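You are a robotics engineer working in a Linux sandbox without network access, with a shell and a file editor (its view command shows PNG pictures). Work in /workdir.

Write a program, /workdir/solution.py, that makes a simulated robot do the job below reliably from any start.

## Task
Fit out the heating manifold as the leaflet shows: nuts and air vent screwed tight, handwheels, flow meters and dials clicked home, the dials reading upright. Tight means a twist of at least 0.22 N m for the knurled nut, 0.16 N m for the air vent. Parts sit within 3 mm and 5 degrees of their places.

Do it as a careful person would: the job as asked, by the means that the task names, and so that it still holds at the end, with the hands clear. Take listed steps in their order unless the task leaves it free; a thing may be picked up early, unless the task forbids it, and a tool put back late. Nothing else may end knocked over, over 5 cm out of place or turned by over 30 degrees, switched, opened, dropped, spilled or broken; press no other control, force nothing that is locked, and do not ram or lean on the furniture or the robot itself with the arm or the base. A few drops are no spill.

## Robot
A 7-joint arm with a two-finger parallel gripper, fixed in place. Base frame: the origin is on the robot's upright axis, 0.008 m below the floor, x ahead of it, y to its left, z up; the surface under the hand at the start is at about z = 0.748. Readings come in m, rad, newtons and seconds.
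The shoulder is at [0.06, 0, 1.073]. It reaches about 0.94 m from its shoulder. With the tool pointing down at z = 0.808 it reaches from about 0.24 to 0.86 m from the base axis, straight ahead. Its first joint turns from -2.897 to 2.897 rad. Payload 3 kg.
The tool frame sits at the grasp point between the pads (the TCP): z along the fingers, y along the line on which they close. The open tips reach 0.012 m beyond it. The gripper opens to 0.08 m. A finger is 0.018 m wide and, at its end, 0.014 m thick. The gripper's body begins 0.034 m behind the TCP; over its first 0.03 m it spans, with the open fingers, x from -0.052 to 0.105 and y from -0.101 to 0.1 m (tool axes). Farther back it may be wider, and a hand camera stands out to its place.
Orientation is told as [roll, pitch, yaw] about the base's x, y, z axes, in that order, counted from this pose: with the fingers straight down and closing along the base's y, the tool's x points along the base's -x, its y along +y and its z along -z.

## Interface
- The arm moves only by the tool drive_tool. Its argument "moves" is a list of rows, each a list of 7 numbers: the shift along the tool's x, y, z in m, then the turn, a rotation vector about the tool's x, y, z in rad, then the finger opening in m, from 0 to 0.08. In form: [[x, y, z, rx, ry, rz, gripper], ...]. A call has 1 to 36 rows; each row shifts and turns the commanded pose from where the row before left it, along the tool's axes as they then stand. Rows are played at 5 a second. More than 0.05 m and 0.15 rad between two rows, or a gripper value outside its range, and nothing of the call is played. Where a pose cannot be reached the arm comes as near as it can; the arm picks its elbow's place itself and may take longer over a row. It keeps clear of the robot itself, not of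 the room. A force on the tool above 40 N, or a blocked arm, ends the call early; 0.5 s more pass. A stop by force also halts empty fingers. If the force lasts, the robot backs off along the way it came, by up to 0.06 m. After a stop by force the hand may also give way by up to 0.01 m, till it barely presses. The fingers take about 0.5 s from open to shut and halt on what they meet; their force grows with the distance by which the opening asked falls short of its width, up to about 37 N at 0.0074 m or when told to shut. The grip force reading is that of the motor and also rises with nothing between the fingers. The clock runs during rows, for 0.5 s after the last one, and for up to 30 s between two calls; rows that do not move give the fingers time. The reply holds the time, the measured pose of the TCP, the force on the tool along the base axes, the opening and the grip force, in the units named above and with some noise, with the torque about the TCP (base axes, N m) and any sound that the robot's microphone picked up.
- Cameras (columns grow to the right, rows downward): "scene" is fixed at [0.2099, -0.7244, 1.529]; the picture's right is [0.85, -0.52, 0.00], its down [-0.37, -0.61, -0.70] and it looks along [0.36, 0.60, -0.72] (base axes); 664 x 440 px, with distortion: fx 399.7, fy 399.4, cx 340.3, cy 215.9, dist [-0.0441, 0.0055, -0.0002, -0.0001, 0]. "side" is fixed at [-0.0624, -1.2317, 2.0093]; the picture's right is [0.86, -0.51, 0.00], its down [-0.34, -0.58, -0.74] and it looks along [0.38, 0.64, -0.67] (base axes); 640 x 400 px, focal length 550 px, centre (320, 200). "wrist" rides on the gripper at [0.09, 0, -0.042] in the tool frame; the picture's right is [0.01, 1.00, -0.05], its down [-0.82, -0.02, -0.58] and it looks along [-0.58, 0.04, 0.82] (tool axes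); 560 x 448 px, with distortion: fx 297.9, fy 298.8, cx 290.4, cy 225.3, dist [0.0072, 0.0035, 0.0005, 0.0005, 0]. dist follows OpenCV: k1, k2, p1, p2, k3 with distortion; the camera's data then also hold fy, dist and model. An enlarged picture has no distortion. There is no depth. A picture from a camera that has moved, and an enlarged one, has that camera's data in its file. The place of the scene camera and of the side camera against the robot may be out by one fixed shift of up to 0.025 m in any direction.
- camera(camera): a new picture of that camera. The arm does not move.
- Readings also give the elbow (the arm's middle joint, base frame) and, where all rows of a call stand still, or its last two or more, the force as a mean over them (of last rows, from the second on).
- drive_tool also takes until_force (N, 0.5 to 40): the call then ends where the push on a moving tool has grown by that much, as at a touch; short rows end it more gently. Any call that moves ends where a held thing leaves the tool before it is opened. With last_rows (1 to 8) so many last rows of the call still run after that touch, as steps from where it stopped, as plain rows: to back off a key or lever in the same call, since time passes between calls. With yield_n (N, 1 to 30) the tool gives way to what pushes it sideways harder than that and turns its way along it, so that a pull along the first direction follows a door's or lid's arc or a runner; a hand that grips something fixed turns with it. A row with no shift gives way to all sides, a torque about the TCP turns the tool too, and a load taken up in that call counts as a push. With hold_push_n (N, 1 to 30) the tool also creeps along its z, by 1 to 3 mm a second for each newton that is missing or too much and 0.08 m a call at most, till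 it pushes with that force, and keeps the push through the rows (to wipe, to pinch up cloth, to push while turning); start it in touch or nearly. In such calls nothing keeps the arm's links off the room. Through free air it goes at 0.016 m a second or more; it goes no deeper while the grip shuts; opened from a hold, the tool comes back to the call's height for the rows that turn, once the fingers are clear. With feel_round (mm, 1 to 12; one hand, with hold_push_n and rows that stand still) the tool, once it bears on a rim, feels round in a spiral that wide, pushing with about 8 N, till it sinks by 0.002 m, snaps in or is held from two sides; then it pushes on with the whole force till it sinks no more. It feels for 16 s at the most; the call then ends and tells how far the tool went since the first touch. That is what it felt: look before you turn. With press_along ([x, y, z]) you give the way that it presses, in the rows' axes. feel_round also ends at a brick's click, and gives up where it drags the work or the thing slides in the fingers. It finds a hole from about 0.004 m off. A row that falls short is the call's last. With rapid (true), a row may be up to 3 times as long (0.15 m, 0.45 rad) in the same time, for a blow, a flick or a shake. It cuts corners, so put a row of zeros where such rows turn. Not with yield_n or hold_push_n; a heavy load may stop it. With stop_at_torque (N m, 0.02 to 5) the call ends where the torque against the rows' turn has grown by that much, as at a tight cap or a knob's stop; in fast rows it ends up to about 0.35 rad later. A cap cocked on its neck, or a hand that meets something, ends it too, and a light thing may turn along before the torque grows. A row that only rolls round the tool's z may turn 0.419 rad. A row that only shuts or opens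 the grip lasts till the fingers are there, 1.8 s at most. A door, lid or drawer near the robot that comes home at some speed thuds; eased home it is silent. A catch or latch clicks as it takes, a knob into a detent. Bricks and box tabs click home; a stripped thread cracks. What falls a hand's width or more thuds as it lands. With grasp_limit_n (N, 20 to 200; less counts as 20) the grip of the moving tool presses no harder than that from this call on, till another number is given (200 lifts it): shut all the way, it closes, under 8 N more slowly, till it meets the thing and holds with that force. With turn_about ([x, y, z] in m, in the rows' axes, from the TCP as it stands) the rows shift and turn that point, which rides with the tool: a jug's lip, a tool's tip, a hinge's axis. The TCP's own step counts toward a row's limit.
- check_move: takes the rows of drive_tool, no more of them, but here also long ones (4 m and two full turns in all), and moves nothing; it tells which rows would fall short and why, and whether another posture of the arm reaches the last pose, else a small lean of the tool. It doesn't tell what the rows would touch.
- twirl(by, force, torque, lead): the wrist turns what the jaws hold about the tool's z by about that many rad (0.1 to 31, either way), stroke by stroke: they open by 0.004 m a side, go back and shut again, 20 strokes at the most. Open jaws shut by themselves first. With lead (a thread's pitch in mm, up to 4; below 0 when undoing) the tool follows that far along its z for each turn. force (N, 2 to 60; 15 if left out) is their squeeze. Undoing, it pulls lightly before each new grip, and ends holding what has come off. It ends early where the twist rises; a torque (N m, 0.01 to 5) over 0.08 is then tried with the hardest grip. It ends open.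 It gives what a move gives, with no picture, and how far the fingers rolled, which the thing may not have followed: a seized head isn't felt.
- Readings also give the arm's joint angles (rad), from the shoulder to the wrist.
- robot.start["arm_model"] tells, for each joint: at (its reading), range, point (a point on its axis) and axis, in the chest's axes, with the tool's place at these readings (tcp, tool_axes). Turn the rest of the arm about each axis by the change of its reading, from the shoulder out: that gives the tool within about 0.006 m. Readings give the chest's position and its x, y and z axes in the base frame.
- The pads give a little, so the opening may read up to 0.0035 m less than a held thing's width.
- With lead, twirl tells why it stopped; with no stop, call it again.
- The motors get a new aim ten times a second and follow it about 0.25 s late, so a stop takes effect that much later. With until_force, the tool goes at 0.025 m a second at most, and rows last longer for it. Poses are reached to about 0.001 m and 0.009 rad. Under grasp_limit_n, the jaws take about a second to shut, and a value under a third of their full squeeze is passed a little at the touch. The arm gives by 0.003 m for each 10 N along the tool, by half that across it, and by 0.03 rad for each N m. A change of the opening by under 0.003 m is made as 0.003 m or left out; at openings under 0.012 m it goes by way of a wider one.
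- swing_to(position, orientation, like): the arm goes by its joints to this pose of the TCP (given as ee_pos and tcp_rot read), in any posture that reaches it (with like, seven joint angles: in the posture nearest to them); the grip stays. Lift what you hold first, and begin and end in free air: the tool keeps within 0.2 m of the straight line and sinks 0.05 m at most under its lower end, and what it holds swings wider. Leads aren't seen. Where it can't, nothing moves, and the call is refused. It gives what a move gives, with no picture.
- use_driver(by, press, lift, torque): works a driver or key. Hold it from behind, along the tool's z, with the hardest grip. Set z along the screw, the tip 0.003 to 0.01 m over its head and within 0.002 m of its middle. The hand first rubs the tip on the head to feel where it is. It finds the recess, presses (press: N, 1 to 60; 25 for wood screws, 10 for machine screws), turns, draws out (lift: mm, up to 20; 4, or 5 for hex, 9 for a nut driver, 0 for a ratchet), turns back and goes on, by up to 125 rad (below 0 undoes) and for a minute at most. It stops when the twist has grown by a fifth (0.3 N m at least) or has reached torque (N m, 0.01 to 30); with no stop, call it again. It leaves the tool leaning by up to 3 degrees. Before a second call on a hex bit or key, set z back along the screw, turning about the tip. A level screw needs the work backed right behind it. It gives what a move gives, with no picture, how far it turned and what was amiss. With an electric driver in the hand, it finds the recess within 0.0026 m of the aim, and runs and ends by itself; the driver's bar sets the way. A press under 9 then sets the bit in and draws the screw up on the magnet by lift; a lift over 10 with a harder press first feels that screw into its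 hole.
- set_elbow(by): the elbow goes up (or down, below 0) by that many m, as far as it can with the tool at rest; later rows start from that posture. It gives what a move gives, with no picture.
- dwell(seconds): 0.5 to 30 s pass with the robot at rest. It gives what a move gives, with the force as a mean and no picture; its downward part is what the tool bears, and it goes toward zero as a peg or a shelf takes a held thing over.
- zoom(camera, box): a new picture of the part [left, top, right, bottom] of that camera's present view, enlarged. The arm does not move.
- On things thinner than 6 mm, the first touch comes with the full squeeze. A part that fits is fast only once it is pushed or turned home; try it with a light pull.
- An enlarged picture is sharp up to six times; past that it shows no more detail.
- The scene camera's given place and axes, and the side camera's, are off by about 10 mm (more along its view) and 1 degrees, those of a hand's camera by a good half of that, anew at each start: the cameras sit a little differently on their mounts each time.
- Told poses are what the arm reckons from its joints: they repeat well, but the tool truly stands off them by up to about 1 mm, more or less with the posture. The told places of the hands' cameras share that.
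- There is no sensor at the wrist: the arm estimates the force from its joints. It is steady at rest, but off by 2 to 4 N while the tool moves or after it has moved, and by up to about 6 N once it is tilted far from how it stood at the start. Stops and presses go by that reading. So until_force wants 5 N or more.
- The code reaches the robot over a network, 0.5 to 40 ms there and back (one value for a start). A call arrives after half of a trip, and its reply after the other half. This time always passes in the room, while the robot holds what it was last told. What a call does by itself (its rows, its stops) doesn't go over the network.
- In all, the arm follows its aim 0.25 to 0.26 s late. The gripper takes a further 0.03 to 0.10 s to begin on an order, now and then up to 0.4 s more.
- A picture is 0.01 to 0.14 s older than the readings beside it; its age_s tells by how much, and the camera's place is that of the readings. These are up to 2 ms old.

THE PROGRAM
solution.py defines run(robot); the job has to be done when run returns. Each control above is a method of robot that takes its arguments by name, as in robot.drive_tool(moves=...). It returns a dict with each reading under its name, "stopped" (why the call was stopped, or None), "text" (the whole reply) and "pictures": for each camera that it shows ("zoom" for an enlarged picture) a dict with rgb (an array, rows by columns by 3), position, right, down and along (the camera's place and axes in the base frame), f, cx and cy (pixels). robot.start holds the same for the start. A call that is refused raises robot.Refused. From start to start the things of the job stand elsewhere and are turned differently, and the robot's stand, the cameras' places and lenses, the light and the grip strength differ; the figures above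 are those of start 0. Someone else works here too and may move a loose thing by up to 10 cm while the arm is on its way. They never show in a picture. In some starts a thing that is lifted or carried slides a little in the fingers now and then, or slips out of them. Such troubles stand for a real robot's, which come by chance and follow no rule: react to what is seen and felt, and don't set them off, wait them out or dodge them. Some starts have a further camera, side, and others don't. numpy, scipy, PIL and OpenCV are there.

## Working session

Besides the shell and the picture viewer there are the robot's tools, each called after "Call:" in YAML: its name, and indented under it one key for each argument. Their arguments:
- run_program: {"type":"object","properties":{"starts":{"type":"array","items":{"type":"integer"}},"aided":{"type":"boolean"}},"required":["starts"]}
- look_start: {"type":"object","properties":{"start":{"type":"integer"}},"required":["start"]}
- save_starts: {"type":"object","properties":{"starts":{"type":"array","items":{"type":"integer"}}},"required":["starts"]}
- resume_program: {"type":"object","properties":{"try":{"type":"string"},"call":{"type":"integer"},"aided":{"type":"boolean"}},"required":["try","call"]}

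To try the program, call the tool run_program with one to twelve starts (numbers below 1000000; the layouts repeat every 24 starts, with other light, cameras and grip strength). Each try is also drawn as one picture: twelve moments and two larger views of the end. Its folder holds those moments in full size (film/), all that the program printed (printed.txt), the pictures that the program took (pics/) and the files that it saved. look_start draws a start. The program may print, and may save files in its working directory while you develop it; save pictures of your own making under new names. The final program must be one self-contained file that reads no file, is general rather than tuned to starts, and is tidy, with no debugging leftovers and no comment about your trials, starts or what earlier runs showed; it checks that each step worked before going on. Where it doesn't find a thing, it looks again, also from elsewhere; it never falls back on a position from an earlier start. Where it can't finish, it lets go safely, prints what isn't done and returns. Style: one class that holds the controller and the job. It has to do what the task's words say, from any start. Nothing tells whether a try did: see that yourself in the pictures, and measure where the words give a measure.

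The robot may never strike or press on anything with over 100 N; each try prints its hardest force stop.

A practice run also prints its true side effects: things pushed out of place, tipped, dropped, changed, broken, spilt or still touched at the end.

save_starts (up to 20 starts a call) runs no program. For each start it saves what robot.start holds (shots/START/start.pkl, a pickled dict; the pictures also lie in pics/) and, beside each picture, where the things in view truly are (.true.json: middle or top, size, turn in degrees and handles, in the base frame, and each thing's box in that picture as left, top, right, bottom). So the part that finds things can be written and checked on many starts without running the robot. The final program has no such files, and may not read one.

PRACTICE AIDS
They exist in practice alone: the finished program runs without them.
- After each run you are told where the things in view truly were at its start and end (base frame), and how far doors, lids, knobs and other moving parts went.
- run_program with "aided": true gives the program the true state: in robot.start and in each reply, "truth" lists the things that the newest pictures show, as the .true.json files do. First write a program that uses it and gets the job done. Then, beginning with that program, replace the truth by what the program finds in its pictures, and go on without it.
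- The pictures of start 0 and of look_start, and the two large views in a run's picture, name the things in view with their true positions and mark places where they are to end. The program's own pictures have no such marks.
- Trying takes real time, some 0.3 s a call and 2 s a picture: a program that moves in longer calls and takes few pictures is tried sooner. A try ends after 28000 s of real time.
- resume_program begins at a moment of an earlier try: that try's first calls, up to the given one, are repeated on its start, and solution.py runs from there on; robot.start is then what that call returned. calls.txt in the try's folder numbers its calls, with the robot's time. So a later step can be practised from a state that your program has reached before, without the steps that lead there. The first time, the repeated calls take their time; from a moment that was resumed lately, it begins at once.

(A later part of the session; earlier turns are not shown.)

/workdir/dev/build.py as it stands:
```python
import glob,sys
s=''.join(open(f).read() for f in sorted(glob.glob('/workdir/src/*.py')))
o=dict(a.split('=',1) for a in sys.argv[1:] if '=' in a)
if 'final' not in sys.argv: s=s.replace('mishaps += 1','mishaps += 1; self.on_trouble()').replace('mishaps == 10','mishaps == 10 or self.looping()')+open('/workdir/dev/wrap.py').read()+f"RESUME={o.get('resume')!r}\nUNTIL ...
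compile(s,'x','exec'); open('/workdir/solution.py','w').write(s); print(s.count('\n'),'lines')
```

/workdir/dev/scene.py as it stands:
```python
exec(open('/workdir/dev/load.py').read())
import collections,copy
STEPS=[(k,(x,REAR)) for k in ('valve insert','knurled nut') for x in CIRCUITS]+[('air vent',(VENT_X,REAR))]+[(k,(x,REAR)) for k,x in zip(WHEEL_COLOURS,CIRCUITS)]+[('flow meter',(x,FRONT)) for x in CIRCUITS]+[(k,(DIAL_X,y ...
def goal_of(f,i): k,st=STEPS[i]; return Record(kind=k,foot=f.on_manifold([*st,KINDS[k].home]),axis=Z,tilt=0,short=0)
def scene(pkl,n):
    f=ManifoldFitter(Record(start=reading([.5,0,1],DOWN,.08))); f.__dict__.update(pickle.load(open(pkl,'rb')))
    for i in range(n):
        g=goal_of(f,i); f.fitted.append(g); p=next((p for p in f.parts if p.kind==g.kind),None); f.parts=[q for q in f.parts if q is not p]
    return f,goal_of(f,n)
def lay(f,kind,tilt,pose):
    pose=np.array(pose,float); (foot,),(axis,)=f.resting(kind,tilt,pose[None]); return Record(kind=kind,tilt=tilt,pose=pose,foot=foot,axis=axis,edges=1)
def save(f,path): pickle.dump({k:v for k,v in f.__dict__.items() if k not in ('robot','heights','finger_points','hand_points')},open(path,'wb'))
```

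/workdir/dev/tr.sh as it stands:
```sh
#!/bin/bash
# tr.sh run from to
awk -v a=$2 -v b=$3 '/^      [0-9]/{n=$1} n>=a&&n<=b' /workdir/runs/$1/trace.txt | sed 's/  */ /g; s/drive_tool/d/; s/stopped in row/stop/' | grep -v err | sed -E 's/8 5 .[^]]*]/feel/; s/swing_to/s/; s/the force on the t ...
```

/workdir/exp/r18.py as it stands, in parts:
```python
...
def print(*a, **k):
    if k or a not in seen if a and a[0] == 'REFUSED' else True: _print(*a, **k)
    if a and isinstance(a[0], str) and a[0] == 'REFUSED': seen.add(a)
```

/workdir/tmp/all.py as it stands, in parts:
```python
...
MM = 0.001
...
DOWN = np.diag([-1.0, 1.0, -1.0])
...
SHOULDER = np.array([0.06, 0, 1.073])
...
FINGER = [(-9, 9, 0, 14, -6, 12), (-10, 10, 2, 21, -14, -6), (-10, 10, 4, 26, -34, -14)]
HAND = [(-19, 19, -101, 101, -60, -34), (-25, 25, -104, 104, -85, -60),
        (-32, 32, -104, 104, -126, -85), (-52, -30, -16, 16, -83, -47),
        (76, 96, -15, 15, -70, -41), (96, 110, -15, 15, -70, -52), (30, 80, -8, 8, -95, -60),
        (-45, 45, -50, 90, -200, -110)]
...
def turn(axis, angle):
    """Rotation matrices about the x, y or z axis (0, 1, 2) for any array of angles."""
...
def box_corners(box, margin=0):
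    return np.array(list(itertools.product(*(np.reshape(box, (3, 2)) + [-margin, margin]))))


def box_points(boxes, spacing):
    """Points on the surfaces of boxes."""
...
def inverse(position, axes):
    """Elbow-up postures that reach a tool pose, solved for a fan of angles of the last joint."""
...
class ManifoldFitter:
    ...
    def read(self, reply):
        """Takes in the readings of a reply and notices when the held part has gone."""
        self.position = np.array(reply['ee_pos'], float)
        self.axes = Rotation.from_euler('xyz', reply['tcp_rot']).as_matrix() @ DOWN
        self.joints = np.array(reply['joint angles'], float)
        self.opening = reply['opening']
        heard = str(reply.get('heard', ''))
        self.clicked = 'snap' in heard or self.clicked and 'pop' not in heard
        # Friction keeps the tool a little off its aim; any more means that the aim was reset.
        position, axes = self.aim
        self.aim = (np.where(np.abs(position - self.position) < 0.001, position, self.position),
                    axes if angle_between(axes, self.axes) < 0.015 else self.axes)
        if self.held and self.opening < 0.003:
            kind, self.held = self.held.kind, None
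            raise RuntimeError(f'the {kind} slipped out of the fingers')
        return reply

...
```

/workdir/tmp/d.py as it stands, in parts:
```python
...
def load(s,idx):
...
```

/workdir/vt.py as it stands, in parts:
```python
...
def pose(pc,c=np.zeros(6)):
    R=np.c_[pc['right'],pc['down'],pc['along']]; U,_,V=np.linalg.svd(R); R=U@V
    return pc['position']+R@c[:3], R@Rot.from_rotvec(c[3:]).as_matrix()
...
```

View /workdir/tmp/a.png

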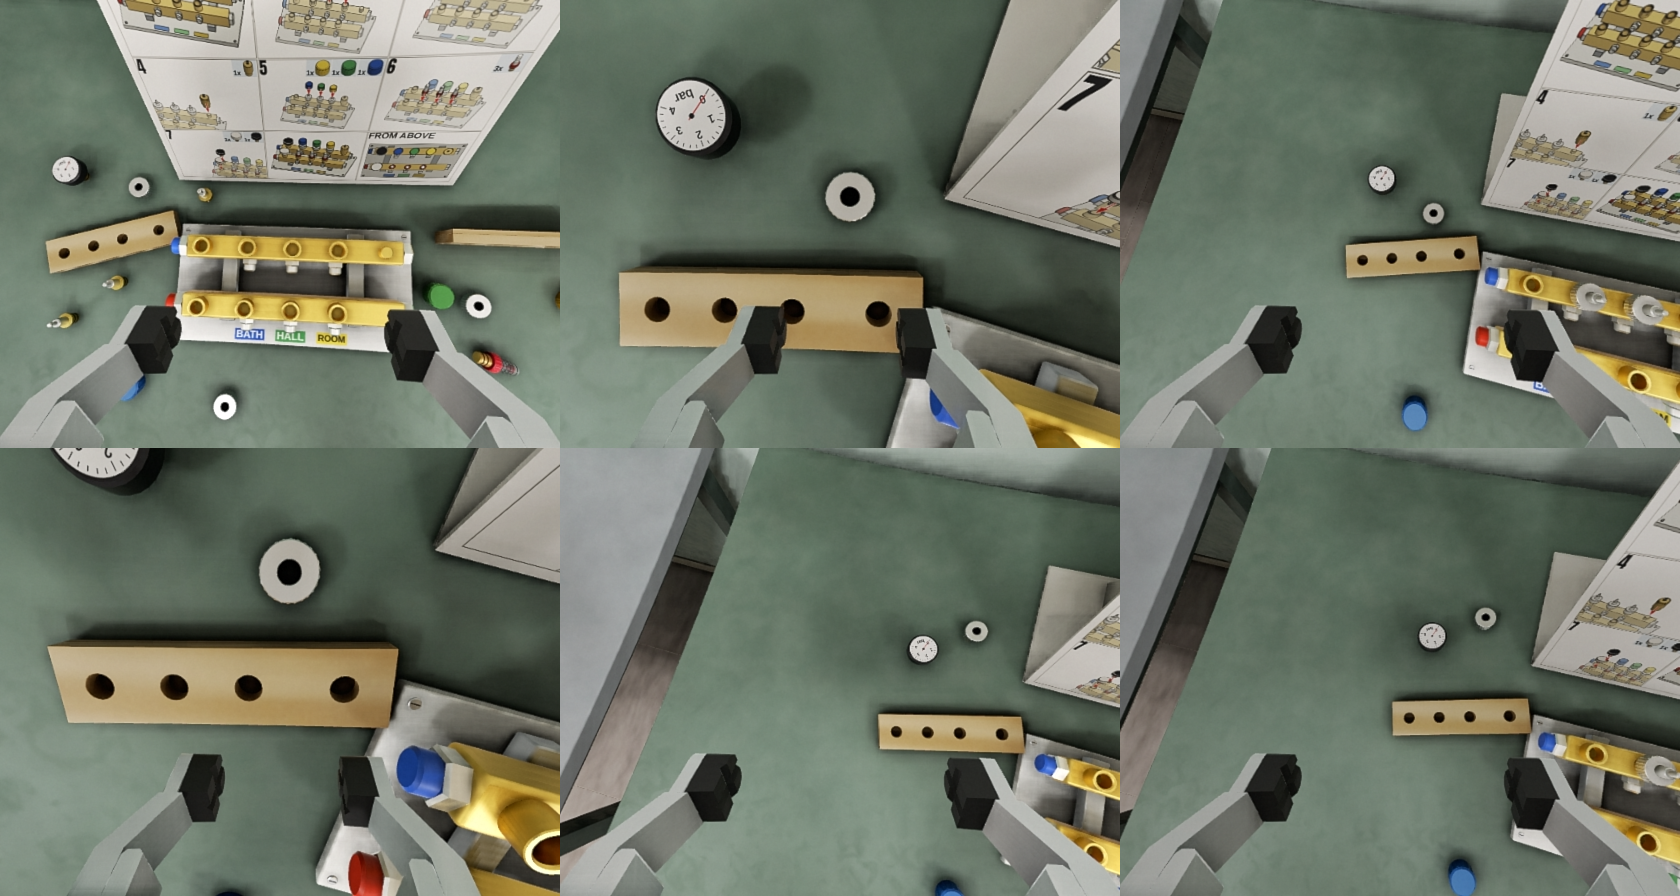

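```bash
cd /workdir && cat > solution.py <<'E'
def run(robot):
    r = robot.start
    print({k: r.get(k) for k in ('t', 'ee_pos', 'tcp_rot', 'force', 'opening', 'grasp_force', 'joint angles', 'stopped', 'heard')})
    robot.camera(camera='wrist')
E
```

```text
(no output)
```

Call:
resume_program:
  try: "060_start174"
  call: 132

```text
start 174: the program ran to its end; ended at 465 s after 1 calls; force stops 0; side effects: hm nut0 is still touched; picture: runs/061_start174/film.png
truly, at the start (base frame, m): valve insert middle [0.813, 0.238, 0.772], turned 93.0 degrees; valve insert middle [0.669, 0.349, 0.772], turned -107.0 degrees; valve insert middle [0.609, 0.413, 0.772], turned -165.0 degrees; knurled nut middle [0.816, 0.343, 0.757], turned 2.0 degrees; knurled nut middle [0.519, 0.168, 0.757], turned -41.0 degrees; knurled nut middle [0.693, -0.162, 0.757], turned -43.0 degrees; blue handwheel middle [0.531, 0.307, 0.76], turned -69.0 degrees; green handwheel middle [0.7, -0.112, 0.76], turned -81.0 degrees; yellow handwheel middle [0.713, -0.281, 0.76], turned -53.0 degrees; flow meter middle [0.611, -0.333, 0.761], turned 29.0 degrees; flow meter middle [0.682, -0.344, 0.761], turned -74.0 degrees; flow meter middle [0.622, -0.184, 0.761], turned -50.0 degrees; pressure gauge middle [0.827, 0.439, 0.769], turned 130.0 degrees; dial thermometer middle [0.645, -0.411, 0.769], turned -146.0 degrees; air vent middle [0.864, -0.321, 0.765], turned -73.0 degrees
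truly, at the end (base frame, m): valve insert middle [0.747, 0.038, 0.831], turned 110.0 degrees; valve insert middle [0.739, 0.154, 0.83], turned -48.0 degrees; valve insert middle [0.743, 0.096, 0.83], turned -168.0 degrees; knurled nut middle [0.816, 0.343, 0.757], turned 2.0 degrees; knurled nut middle [0.739, 0.154, 0.823], turned 23.0 degrees; knurled nut middle [0.743, 0.096, 0.823], turned 84.0 degrees; blue handwheel middle [0.531, 0.307, 0.76], turned -69.0 degrees; green handwheel middle [0.7, -0.112, 0.76], turned -81.0 degrees; yellow handwheel middle [0.713, -0.281, 0.76], turned -53.0 degrees; flow meter middle [0.611, -0.333, 0.761], turned 29.0 degrees; flow meter middle [0.682, -0.344, 0.761], turned -74.0 degrees; flow meter middle [0.622, -0.184, 0.761], turned -50.0 degrees; pressure gauge middle [0.827, 0.439, 0.769], turned 130.0 degrees; dial thermometer middle [0.645, -0.411, 0.769], turned -146.0 degrees; air vent middle [0.864, -0.321, 0.765], turned -73.0 degrees; valve block middle [0.729, 0.366, 0.758], turned -70.0 degrees
{'t': 465.4, 'ee_pos': [0.8161, 0.3435, 0.767], 'tcp_rot': [0.0, 0.525, -2.785], 'force': [0.7, -1.4, 0.6], 'opening': 0.0302, 'grasp_force': 27.3, 'joint angles': [0.56, 1.187, -0.171, 1.185, 0.262, 0.264, -3.196], 'stopped': None, 'heard': None}
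```

Call:
resume_program:
  try: "060_start174"
  call: 133

```text
start 174: the program ran to its end; ended at 468 s after 1 calls; force stops 0; side effects: hm nut0 is still touched; picture: runs/062_start174/film.png
truly, at the start (base frame, m): valve insert middle [0.813, 0.238, 0.772], turned 93.0 degrees; valve insert middle [0.669, 0.349, 0.772], turned -107.0 degrees; valve insert middle [0.609, 0.413, 0.772], turned -165.0 degrees; knurled nut middle [0.816, 0.343, 0.757], turned 2.0 degrees; knurled nut middle [0.519, 0.168, 0.757], turned -41.0 degrees; knurled nut middle [0.693, -0.162, 0.757], turned -43.0 degrees; blue handwheel middle [0.531, 0.307, 0.76], turned -69.0 degrees; green handwheel middle [0.7, -0.112, 0.76], turned -81.0 degrees; yellow handwheel middle [0.713, -0.281, 0.76], turned -53.0 degrees; flow meter middle [0.611, -0.333, 0.761], turned 29.0 degrees; flow meter middle [0.682, -0.344, 0.761], turned -74.0 degrees; flow meter middle [0.622, -0.184, 0.761], turned -50.0 degrees; pressure gauge middle [0.827, 0.439, 0.769], turned 130.0 degrees; dial thermometer middle [0.645, -0.411, 0.769], turned -146.0 degrees; air vent middle [0.864, -0.321, 0.765], turned -73.0 degrees
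truly, at the end (base frame, m): valve insert middle [0.747, 0.038, 0.831], turned 110.0 degrees; valve insert middle [0.739, 0.154, 0.83], turned -48.0 degrees; valve insert middle [0.743, 0.096, 0.83], turned -168.0 degrees; knurled nut middle [0.816, 0.343, 0.935], turned 2.0 degrees; knurled nut middle [0.739, 0.154, 0.823], turned 23.0 degrees; knurled nut middle [0.743, 0.096, 0.823], turned 84.0 degrees; blue handwheel middle [0.531, 0.307, 0.76], turned -69.0 degrees; green handwheel middle [0.7, -0.112, 0.76], turned -81.0 degrees; yellow handwheel middle [0.713, -0.281, 0.76], turned -53.0 degrees; flow meter middle [0.611, -0.333, 0.761], turned 29.0 degrees; flow meter middle [0.682, -0.344, 0.761], turned -74.0 degrees; flow meter middle [0.622, -0.184, 0.761], turned -50.0 degrees; pressure gauge middle [0.827, 0.439, 0.769], turned 130.0 degrees; dial thermometer middle [0.645, -0.411, 0.769], turned -146.0 degrees; air vent middle [0.864, -0.321, 0.765], turned -73.0 degrees; valve block middle [0.729, 0.366, 0.758], turned -70.0 degrees
{'t': 467.9, 'ee_pos': [0.816, 0.3436, 0.945], 'tcp_rot': [0.0, 0.525, -2.785], 'force': [1.2, -0.2, -2.4], 'opening': 0.0302, 'grasp_force': 27.3, 'joint angles': [0.599, 0.834, -0.222, 1.346, 0.216, 0.459, -3.175], 'stopped': None, 'heard': None}
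```

Call:
resume_program:
  try: "060_start174"
  call: 161

```text
start 174: the program ran to its end; ended at 547 s after 1 calls; force stops 0; side effects: none; picture: runs/063_start174/film.png
truly, at the start (base frame, m): valve insert middle [0.813, 0.238, 0.772], turned 93.0 degrees; valve insert middle [0.669, 0.349, 0.772], turned -107.0 degrees; valve insert middle [0.609, 0.413, 0.772], turned -165.0 degrees; knurled nut middle [0.816, 0.343, 0.757], turned 2.0 degrees; knurled nut middle [0.519, 0.168, 0.757], turned -41.0 degrees; knurled nut middle [0.693, -0.162, 0.757], turned -43.0 degrees; blue handwheel middle [0.531, 0.307, 0.76], turned -69.0 degrees; green handwheel middle [0.7, -0.112, 0.76], turned -81.0 degrees; yellow handwheel middle [0.713, -0.281, 0.76], turned -53.0 degrees; flow meter middle [0.611, -0.333, 0.761], turned 29.0 degrees; flow meter middle [0.682, -0.344, 0.761], turned -74.0 degrees; flow meter middle [0.622, -0.184, 0.761], turned -50.0 degrees; pressure gauge middle [0.827, 0.439, 0.769], turned 130.0 degrees; dial thermometer middle [0.645, -0.411, 0.769], turned -146.0 degrees; air vent middle [0.864, -0.321, 0.765], turned -73.0 degrees
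truly, at the end (base frame, m): valve insert middle [0.747, 0.038, 0.831], turned 110.0 degrees; valve insert middle [0.739, 0.154, 0.83], turned -48.0 degrees; valve insert middle [0.743, 0.096, 0.83], turned -168.0 degrees; knurled nut middle [0.706, -0.177, 0.757], turned 30.0 degrees; knurled nut middle [0.739, 0.154, 0.823], turned 23.0 degrees; knurled nut middle [0.743, 0.096, 0.823], turned 84.0 degrees; blue handwheel middle [0.531, 0.307, 0.76], turned -69.0 degrees; green handwheel middle [0.674, -0.175, 0.76], turned -42.0 degrees; yellow handwheel middle [0.713, -0.281, 0.76], turned -53.0 degrees; flow meter middle [0.611, -0.333, 0.761], turned 29.0 degrees; flow meter middle [0.682, -0.344, 0.761], turned -74.0 degrees; flow meter middle [0.622, -0.184, 0.761], turned -50.0 degrees; pressure gauge middle [0.845, 0.354, 0.769], turned -105.0 degrees; dial thermometer middle [0.645, -0.411, 0.769], turned -146.0 degrees; air vent middle [0.864, -0.321, 0.765], turned -73.0 degrees; valve block middle [0.729, 0.366, 0.758], turned -70.0 degrees
{'t': 547.4, 'ee_pos': [0.801, 0.3521, 0.7658], 'tcp_rot': [0.0, 0.263, -2.782], 'force': [0.2, -1.4, 0.4], 'opening': 0.0, 'grasp_force': 20.4, 'joint angles': [0.569, 1.225, -0.204, 0.995, 0.239, 0.679, -3.145], 'stopped': None, 'heard': None}
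```

Call:
resume_program:
  try: "060_start174"
  call: 162

```text
start 174: the program ran to its end; ended at 549 s after 1 calls; force stops 0; side effects: none; picture: runs/064_start174/film.png
truly, at the start (base frame, m): valve insert middle [0.813, 0.238, 0.772], turned 93.0 degrees; valve insert middle [0.669, 0.349, 0.772], turned -107.0 degrees; valve insert middle [0.609, 0.413, 0.772], turned -165.0 degrees; knurled nut middle [0.816, 0.343, 0.757], turned 2.0 degrees; knurled nut middle [0.519, 0.168, 0.757], turned -41.0 degrees; knurled nut middle [0.693, -0.162, 0.757], turned -43.0 degrees; blue handwheel middle [0.531, 0.307, 0.76], turned -69.0 degrees; green handwheel middle [0.7, -0.112, 0.76], turned -81.0 degrees; yellow handwheel middle [0.713, -0.281, 0.76], turned -53.0 degrees; flow meter middle [0.611, -0.333, 0.761], turned 29.0 degrees; flow meter middle [0.682, -0.344, 0.761], turned -74.0 degrees; flow meter middle [0.622, -0.184, 0.761], turned -50.0 degrees; pressure gauge middle [0.827, 0.439, 0.769], turned 130.0 degrees; dial thermometer middle [0.645, -0.411, 0.769], turned -146.0 degrees; air vent middle [0.864, -0.321, 0.765], turned -73.0 degrees
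truly, at the end (base frame, m): valve insert middle [0.747, 0.038, 0.831], turned 110.0 degrees; valve insert middle [0.739, 0.154, 0.83], turned -48.0 degrees; valve insert middle [0.743, 0.096, 0.83], turned -168.0 degrees; knurled nut middle [0.706, -0.177, 0.757], turned 30.0 degrees; knurled nut middle [0.739, 0.154, 0.823], turned 23.0 degrees; knurled nut middle [0.743, 0.096, 0.823], turned 84.0 degrees; blue handwheel middle [0.531, 0.307, 0.76], turned -69.0 degrees; green handwheel middle [0.674, -0.175, 0.76], turned -42.0 degrees; yellow handwheel middle [0.713, -0.281, 0.76], turned -53.0 degrees; flow meter middle [0.611, -0.333, 0.761], turned 29.0 degrees; flow meter middle [0.682, -0.344, 0.761], turned -74.0 degrees; flow meter middle [0.622, -0.184, 0.761], turned -50.0 degrees; pressure gauge middle [0.845, 0.354, 0.769], turned -105.0 degrees; dial thermometer middle [0.645, -0.411, 0.769], turned -146.0 degrees; air vent middle [0.864, -0.321, 0.765], turned -73.0 degrees; valve block middle [0.729, 0.366, 0.758], turned -70.0 degrees
{'t': 548.5, 'ee_pos': [0.801, 0.3521, 0.7658], 'tcp_rot': [0.0, 0.263, -2.782], 'force': [0.3, -1.4, 0.4], 'opening': 0.0454, 'grasp_force': 0.1, 'joint angles': [0.569, 1.225, -0.204, 0.995, 0.239, 0.679, -3.145], 'stopped': None, 'heard': None}
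```

```bash
cd /workdir && cp tmp/final_v9.py solution.py; ls runs | tail -4; dev/tr.sh 054_start150 137 146 200
```

```text
061_start174
062_start174
063_start174
064_start174
 137 449.1 camera wrist >
 inspect knurled nut 0 moved [-0.5 0.1 0. ] e1.46 c5.7 10
 plan knurled nut [-250.6 131.9 0. ] room 4 pitch 30 level 12 to (0, 0)
 138 451.7 d 6 [48.7 2.4 27.7 0. 0. 0. ] > [816.3 342.3 846.1] F [-0.6, -1.0, 0.0] Mz -0.23 o 0.0434 0.0 
 139 455.4 d 16 [-39.6 0. 68.6 0. 0. 0. ] 10 > [816.4 342.7 767.4] F [-0.7, 0.4, 1.3] Mz -0.25 o 0.0434 0.0 
 140 456.7 d 2 [0. 0. 0. 0. 0. 0.] > [816.4 342.6 767.4] F [-0.6, 0.4, 1.2] Mz -0.26 o 0.0301 28.0 
 141 459.2 d 10 [ 89.4 -0.4 -154. 0. 0. 0. ] > [816.3 342.8 944.8] F [0.3, 0.3, 0.2] Mz -0.37 o 0.0301 28.0 
 142 464.1 s [0.45, 0.16, -0.06, 2.16, 0.0, 1.34, -0.02] 0.04 > [468.6 167.6 945.3] F [0.9, 0.1, -1.4] Mz -0.01 o 0.0299 28.1 
 143 466.7 d 10 [-71.6 0. 123.9 0. 0. 0. ] > [468.6 168.5 802. ] F [1.0, 0.6, -0.8] Mz -0.11 o 0.0299 28.1 
 144 471.7 d 25 [-19.5 0. 33.8 0. 0. 0. ] 6 > [468.8 168.5 770. ] F [1.3, -1.1, 0.5] Mz -0.12 o 0.0298 28.7 stop 22: touch
 foot [ -93.6 -237.5 2.7] True
 145 472.8 d 2 [0. 0. 0. 0. 0. 0.] > [468.8 168.5 770. ] F [1.3, -0.9, 0.2] Mz -0.11 o 0.0428 0.1 
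 146 475.3 d 10 [ 87.4 0.2 -151.7 0. 0. 0. ] > [468.8 168.4 945.6] F [-0.1, -0.4, -1.2] Mz -0.2 o 0.0428 0.1 
```

```bash
cd /workdir && sed -n '130,135p;159,164p' runs/060_start174/calls.txt | tr '\n' ';'; echo; grep -H "Stopped because" runs/*/printed.txt | cut -c6-125; echo; grep -h "TROUBLE" runs/0{22,24,44,50,54}_*/trace.txt | sed 's/ *TROUBLE the//; s/out of the fingers//; s/  */ /g' | sort | awk '{printf "%s; ", $0}'
```

```text
130 460.0 s drive_tool;131 463.8 s drive_tool;132 465.4 s drive_tool;133 466.6 s drive_tool;134 468.5 s drive_tool;135 470.6 s swing_to;159 541.3 s drive_tool;160 544.8 s drive_tool;161 546.0 s drive_tool;162 547.1 s drive_tool;163 549.6 s drive_tool;164 552.1 s swing_to;
011_start0/printed.txt:Stopped because it found no way there; nothing moved. Not fitted: valve insert, valve insert, val
011_start24/printed.txt:Stopped because the arm fell short of a pose. Not fitted: valve insert, knurled nut, knurled nut
011_start25/printed.txt:Stopped because the flow meter did not click. Not fitted: valve insert, knurled nut, knurled nut
015_start0/printed.txt:Stopped because the valve insert could not be taken the right way round. Not fitted: valve insert
015_start4/printed.txt:Stopped because the knurled nut did not screw tight. Not fitted: knurled nut, air vent, blue hand
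015_start5/printed.txt:Stopped because the yellow handwheel could not be taken the right way round. Not fitted: yellow h
015_start7/printed.txt:Stopped because the arm found no free way. Not fitted: flow meter, flow meter, flow meter, pressu
015_start9/printed.txt:Stopped because the air vent did not screw tight. Not fitted: air vent, blue handwheel, green han
016_start0/printed.txt:Stopped because the air vent is not where it was thought to be. Not fitted: air vent, blue handwh
016_start3/printed.txt:Stopped because the valve insert slipped out of the fingers. Not fitted: valve insert, knurled nu
016_start5/printed.txt:Stopped because no flow meter was found that the fingers can get at. Not fitted: flow meter, pres
016_start6/printed.txt:Stopped because the knurled nut did not screw down tight. Not fitted: knurled nut, air vent, blue
016_start7/printed.txt:Stopped because the air vent is not where it was thought to be. Not fitted: air vent, blue handwh
016_start9/printed.txt:Stopped because the arm was stopped on its way. Not fitted: knurled nut, knurled nut, air vent, b
017_start11/printed.txt:Stopped because no knurled nut was found that the fingers can get at. Not fitted: knurled nut, a
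017_start2/printed.txt:Stopped because no flow meter was found that the fingers can get at. Not fitted: flow meter, pres
017_start7/printed.txt:Stopped because the air vent is not where it was thought to be. Not fitted: air vent, blue handwh
017_start8/printed.txt:Stopped because the arm fell short of a pose. Not fitted: all parts.
022_start24/printed.txt:Stopped because the knurled nut is not where it was thought to be. Not fitted: knurled nut, air 
022_start35/printed.txt:Stopped because the knurled nut did not screw down tight. Not fitted: knurled nut, knurled nut, 
027_start80/printed.txt:Stopped because the arm fell short of a pose. Not fitted: knurled nut, air vent, blue handwheel,
033_start15/printed.txt:Stopped because the flow meter did not click. Not fitted: flow meter, flow meter, pressure gauge
033_start18/printed.txt:Stopped because the arm found no free way. Not fitted: all parts.
044_start45/printed.txt:Stopped because no knurled nut was found that the fingers can get at. Not fitted: knurled nut, a
045_start126/printed.txt:Stopped because no air vent was found that the fingers can get at. Not fitted: air vent, blue h
045_start127/printed.txt:Stopped because the fingers did not close on the thermometer. Not fitted: thermometer.
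050_start71/printed.txt:Stopped because no thermometer was found that the fingers can get at. Not fitted: thermometer.
051_start71/printed.txt:Stopped because the arm found no free way. Not fitted: thermometer.
054_start152/printed.txt:Stopped because the thermometer does not read upright. Not fitted: thermometer.
060_start174/printed.txt:Stopped because no knurled nut was found that the fingers can get at. Not fitted: knurled nut, 

 TROUBLE no air vent was found that the fingers can get at [414.1 0.2 341.3];  TROUBLE no knurled nut was found that the fingers can get at [ -1.2 40.3 183.9];  TROUBLE no knurled nut was found that the fingers can get at [ 103.8 -191.7 94.1];  TROUBLE no knurled nut was found that the fingers can get at [ 123.6 -153.3 86.4];  TROUBLE no knurled nut was found that the fingers can get at [ 174.7 -199.4 86.6];  TROUBLE no knurled nut was found that the fingers can get at [245.3 -0.2 311. ];  TROUBLE no knurled nut was found that the fingers can get at [311.2 -0.1 311.1];  TROUBLE no knurled nut was found that the fingers can get at [340.2 -41.9 86.9];  TROUBLE no knurled nut was found that the fingers can get at [377. -0. 311.6];  TROUBLE no thermometer was found that the fingers can get at [-122.3 39.3 196.6];  TROUBLE no thermometer was found that the fingers can get at [263.3 0.1 333.6];  TROUBLE no thermometer was found that the fingers can get at [333.6 -0. 333.7];  TROUBLE no thermometer was found that the fingers can get at [404.2 -0. 333.7];  air vent slipped [ 199.4 -234.1 117.2];  air vent slipped [ 369.2 -228.1 108.3];  air vent slipped [438.6 136.4 164.1];  arm found no free way [ 286. -192.9 201.9];  arm found no free way [ 4.7 -45.9 224.6];  blue handwheel is not where it was thought to be [-327.1 -33.1 88.5];  fingers did not close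 on the air vent [ 151.4 -130.6 16.1];  fingers did not close on the green handwheel [204.2 -98. 14.3];  fingers did not close on the knurled nut [ -90.1 -184.6 14.2];  fingers did not close on the knurled nut [-190.4 -230.2 14.7];  fingers did not close on the knurled nut [-277.8 129.4 19.9];  fingers did not close on the knurled nut [-326.2 -28.1 15.1];  fingers did not close on the knurled nut [-336.9 -88.4 14.8];  fingers did not close on the knurled nut [-352.5 -135.4 13.7];  fingers did not close on the knurled nut [266.9 -31.8 13.9];  fingers did not close on the yellow handwheel [-321.7 -215.4 14.5];  flow meter came down beside its seat [ 67.3 -43.1 111. ];  flow meter is not where it was thought to be [ 286. -395.6 107.6];  flow meter slipped [ 266.3 -222.8 197.4];  flow meter slipped [ 267. -205. 143.2];  flow meter slipped [ 269.5 -206.8 87.5];  flow meter slipped [ 296. -197.4 35.7];  flow meter slipped [ 340.1 -171.3 211.3];  flow meter slipped [ 365.4 -122.3 131.1];  flow meter slipped [-318.6 -203.5 135.4];  flow meter slipped [365.8 278.6 203.3];  flow meter slipped [397. -90.2 110.5];  knurled nut is not where it was thought to be [-315.4 -221. 108.9];  knurled nut is not where it was thought to be [-316.1 -220.6 109. ];  knurled nut is not where it was thought to be [-316.4 -221.3 109.2];  knurled nut is not where it was thought to be [-316.4 -221.6 109.2];  knurled nut slipped [ -51.8 -135.8 121.4];  knurled nut slipped [ 106.6 -223. 125.3];  knurled nut slipped [ 112.2 -226.8 189. ];  knurled nut slipped [ 136.1 -226.8 44.5];  knurled nut slipped [-214.6 149.8 151.7];  knurled nut slipped [-237.4 205.8 176.1];  knurled nut slipped [-484.6 -20.2 184.6];  knurled nut slipped [265. -31.3 91.4];  pressure gauge is not where it was thought to be [ 55.5 124.1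 148.7];  pressure gauge is not where it was thought to be [ 99.2 150.7 115.3];  pressure gauge is not where it was thought to be [-264.1 -168.6 99.1];  pressure gauge is not where it was thought to be [115.9 151.2 115. ];  thermometer is not where it was thought to be [ 260.1 -361.1 100.1];  thermometer slipped [ 174.5 -155.6 162.6];  thermometer slipped [ 400.4 -216.8 127.8];  thermometer slipped [-25.6 105.9 184.6];  thermometer slipped [183.5 265.2 142.7];  valve insert slipped [-112.8 139.8 264.5];  valve insert slipped [-141.4 121. 113.5];  valve insert slipped [-421.3 -70.3 130.4];  valve insert slipped [-445.2 17.6 107.5];  yellow handwheel is not where it was thought to be [261.1 5.3 101.5];  yellow handwheel slipped [-218. -34.5 202.5];  yellow handwheel slipped [227.8 -78.7 211.9]; 
```

```bash
cd /workdir && cat > tmp/q.py <<'E'
exec(open('/workdir/dev/scene.py').read())
st=pickle.load(open('runs/044_start45/end.pkl','rb'))
for p in st['parts']:
    if p.kind=='knurled nut': print(p.tilt,p.foot,np.linalg.norm((p.foot-SHOULDER)[:2]),np.linalg.norm(p.foot-SHOULDER),(p.foot-st['origin'])@st['frame']/st['scale'])
R=[]
for f in glob.glob('runs/05[04]_*/state0.pkl'):
    st=pickle.load(open(f,'rb'))
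    R+=[(round(float(np.linalg.norm(p.pose[:2]-SHOULDER[:2])),3),p.kind[:3]) for p in st['parts']]
R.sort(); print(len(R),R[-40:])
# farthest fingertip reach
for z in (0.750,0.764,0.78):
  for flip in (0,np.pi):
    best=[]
    for pitch in range(20,76,5):
        axes=turn(2,flip)@turn(1,np.radians(pitch)*(1 if flip else -1))@DOWN
        c=box_corners(FINGER[0])*MM@axes.T; low=c[np.argmin(c[:,2]-1e-3*c[:,0])]
        hand=(box_points(HAND,10)*MM@axes.T)[:,2].min()-low[2]
        for r in np.arange(1.0,0.8,-0.001):
            if len(inverse(np.array([r,0,z-low[2]]),axes)): best.append('%d:%.3f(%d)'%(pitch,r+low[0]-0.06,hand*1000)); break
    print(z,round(flip),*best)
E
python tmp/q.py
```

```text
90 [0.84 0.46 0.75] 0.9080328809878032 0.9647292184336193 [-472.72  157.19   15.9 ]
363 [(0.824, 'air'), (0.825, 'flo'), (0.825, 'knu'), (0.825, 'the'), (0.825, 'val'), (0.828, 'val'), (0.829, 'air'), (0.829, 'knu'), (0.83, 'val'), (0.831, 'knu'), (0.831, 'val'), (0.833, 'val'), (0.836, 'flo'), (0.836, 'flo'), (0.836, 'flo'), (0.838, 'pre'), (0.839, 'the'), (0.84, 'flo'), (0.843, 'flo'), (0.846, 'air'), (0.847, 'val'), (0.85, 'flo'), (0.852, 'flo'), (0.854, 'air'), (0.858, 'val'), (0.859, 'flo'), (0.859, 'val'), (0.861, 'the'), (0.861, 'val'), (0.864, 'flo'), (0.864, 'flo'), (0.865, 'val'), (0.866, 'air'), (0.866, 'air'), (0.866, 'pre'), (0.875, 'val'), (0.878, 'val'), (0.881, 'val'), (0.883, 'pre'), (1.091, 'the')]
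0.75 0 20:0.854(20) 25:0.866(11) 30:0.875(2) 35:0.884(-6) 40:0.890(-15) 45:0.894(-26) 50:0.895(-36) 55:0.894(-46) 60:0.889(-55) 65:0.880(-64) 70:0.868(-73)
0.75 3 20:0.854(39) 25:0.866(35) 30:0.875(29) 35:0.884(23) 40:0.890(17) 45:0.894(11) 50:0.895(4) 55:0.894(-1) 60:0.889(-7) 65:0.880(-14) 70:0.868(-20)
0.764 0 20:0.856(20) 25:0.869(11) 30:0.879(2) 35:0.888(-6) 40:0.894(-15) 45:0.898(-26) 50:0.900(-36) 55:0.900(-46) 60:0.895(-55) 65:0.888(-64) 70:0.877(-73)
0.764 3 20:0.856(39) 25:0.869(35) 30:0.879(29) 35:0.888(23) 40:0.894(17) 45:0.898(11) 50:0.900(4) 55:0.900(-1) 60:0.895(-7) 65:0.888(-14) 70:0.877(-20)
0.78 0 20:0.859(20) 25:0.872(11) 30:0.882(2) 35:0.892(-6) 40:0.898(-15) 45:0.903(-26) 50:0.905(-36) 55:0.905(-46) 60:0.902(-55) 65:0.896(-64) 70:0.886(-73)
0.78 3 20:0.859(39) 25:0.872(35) 30:0.882(29) 35:0.892(23) 40:0.898(17) 45:0.903(11) 50:0.905(4) 55:0.905(-1) 60:0.902(-7) 65:0.896(-14) 70:0.886(-20)
```

```bash
cd /workdir && python dev/build.py; cp -r src tmp/src_v9
```

```text
1601 lines
```

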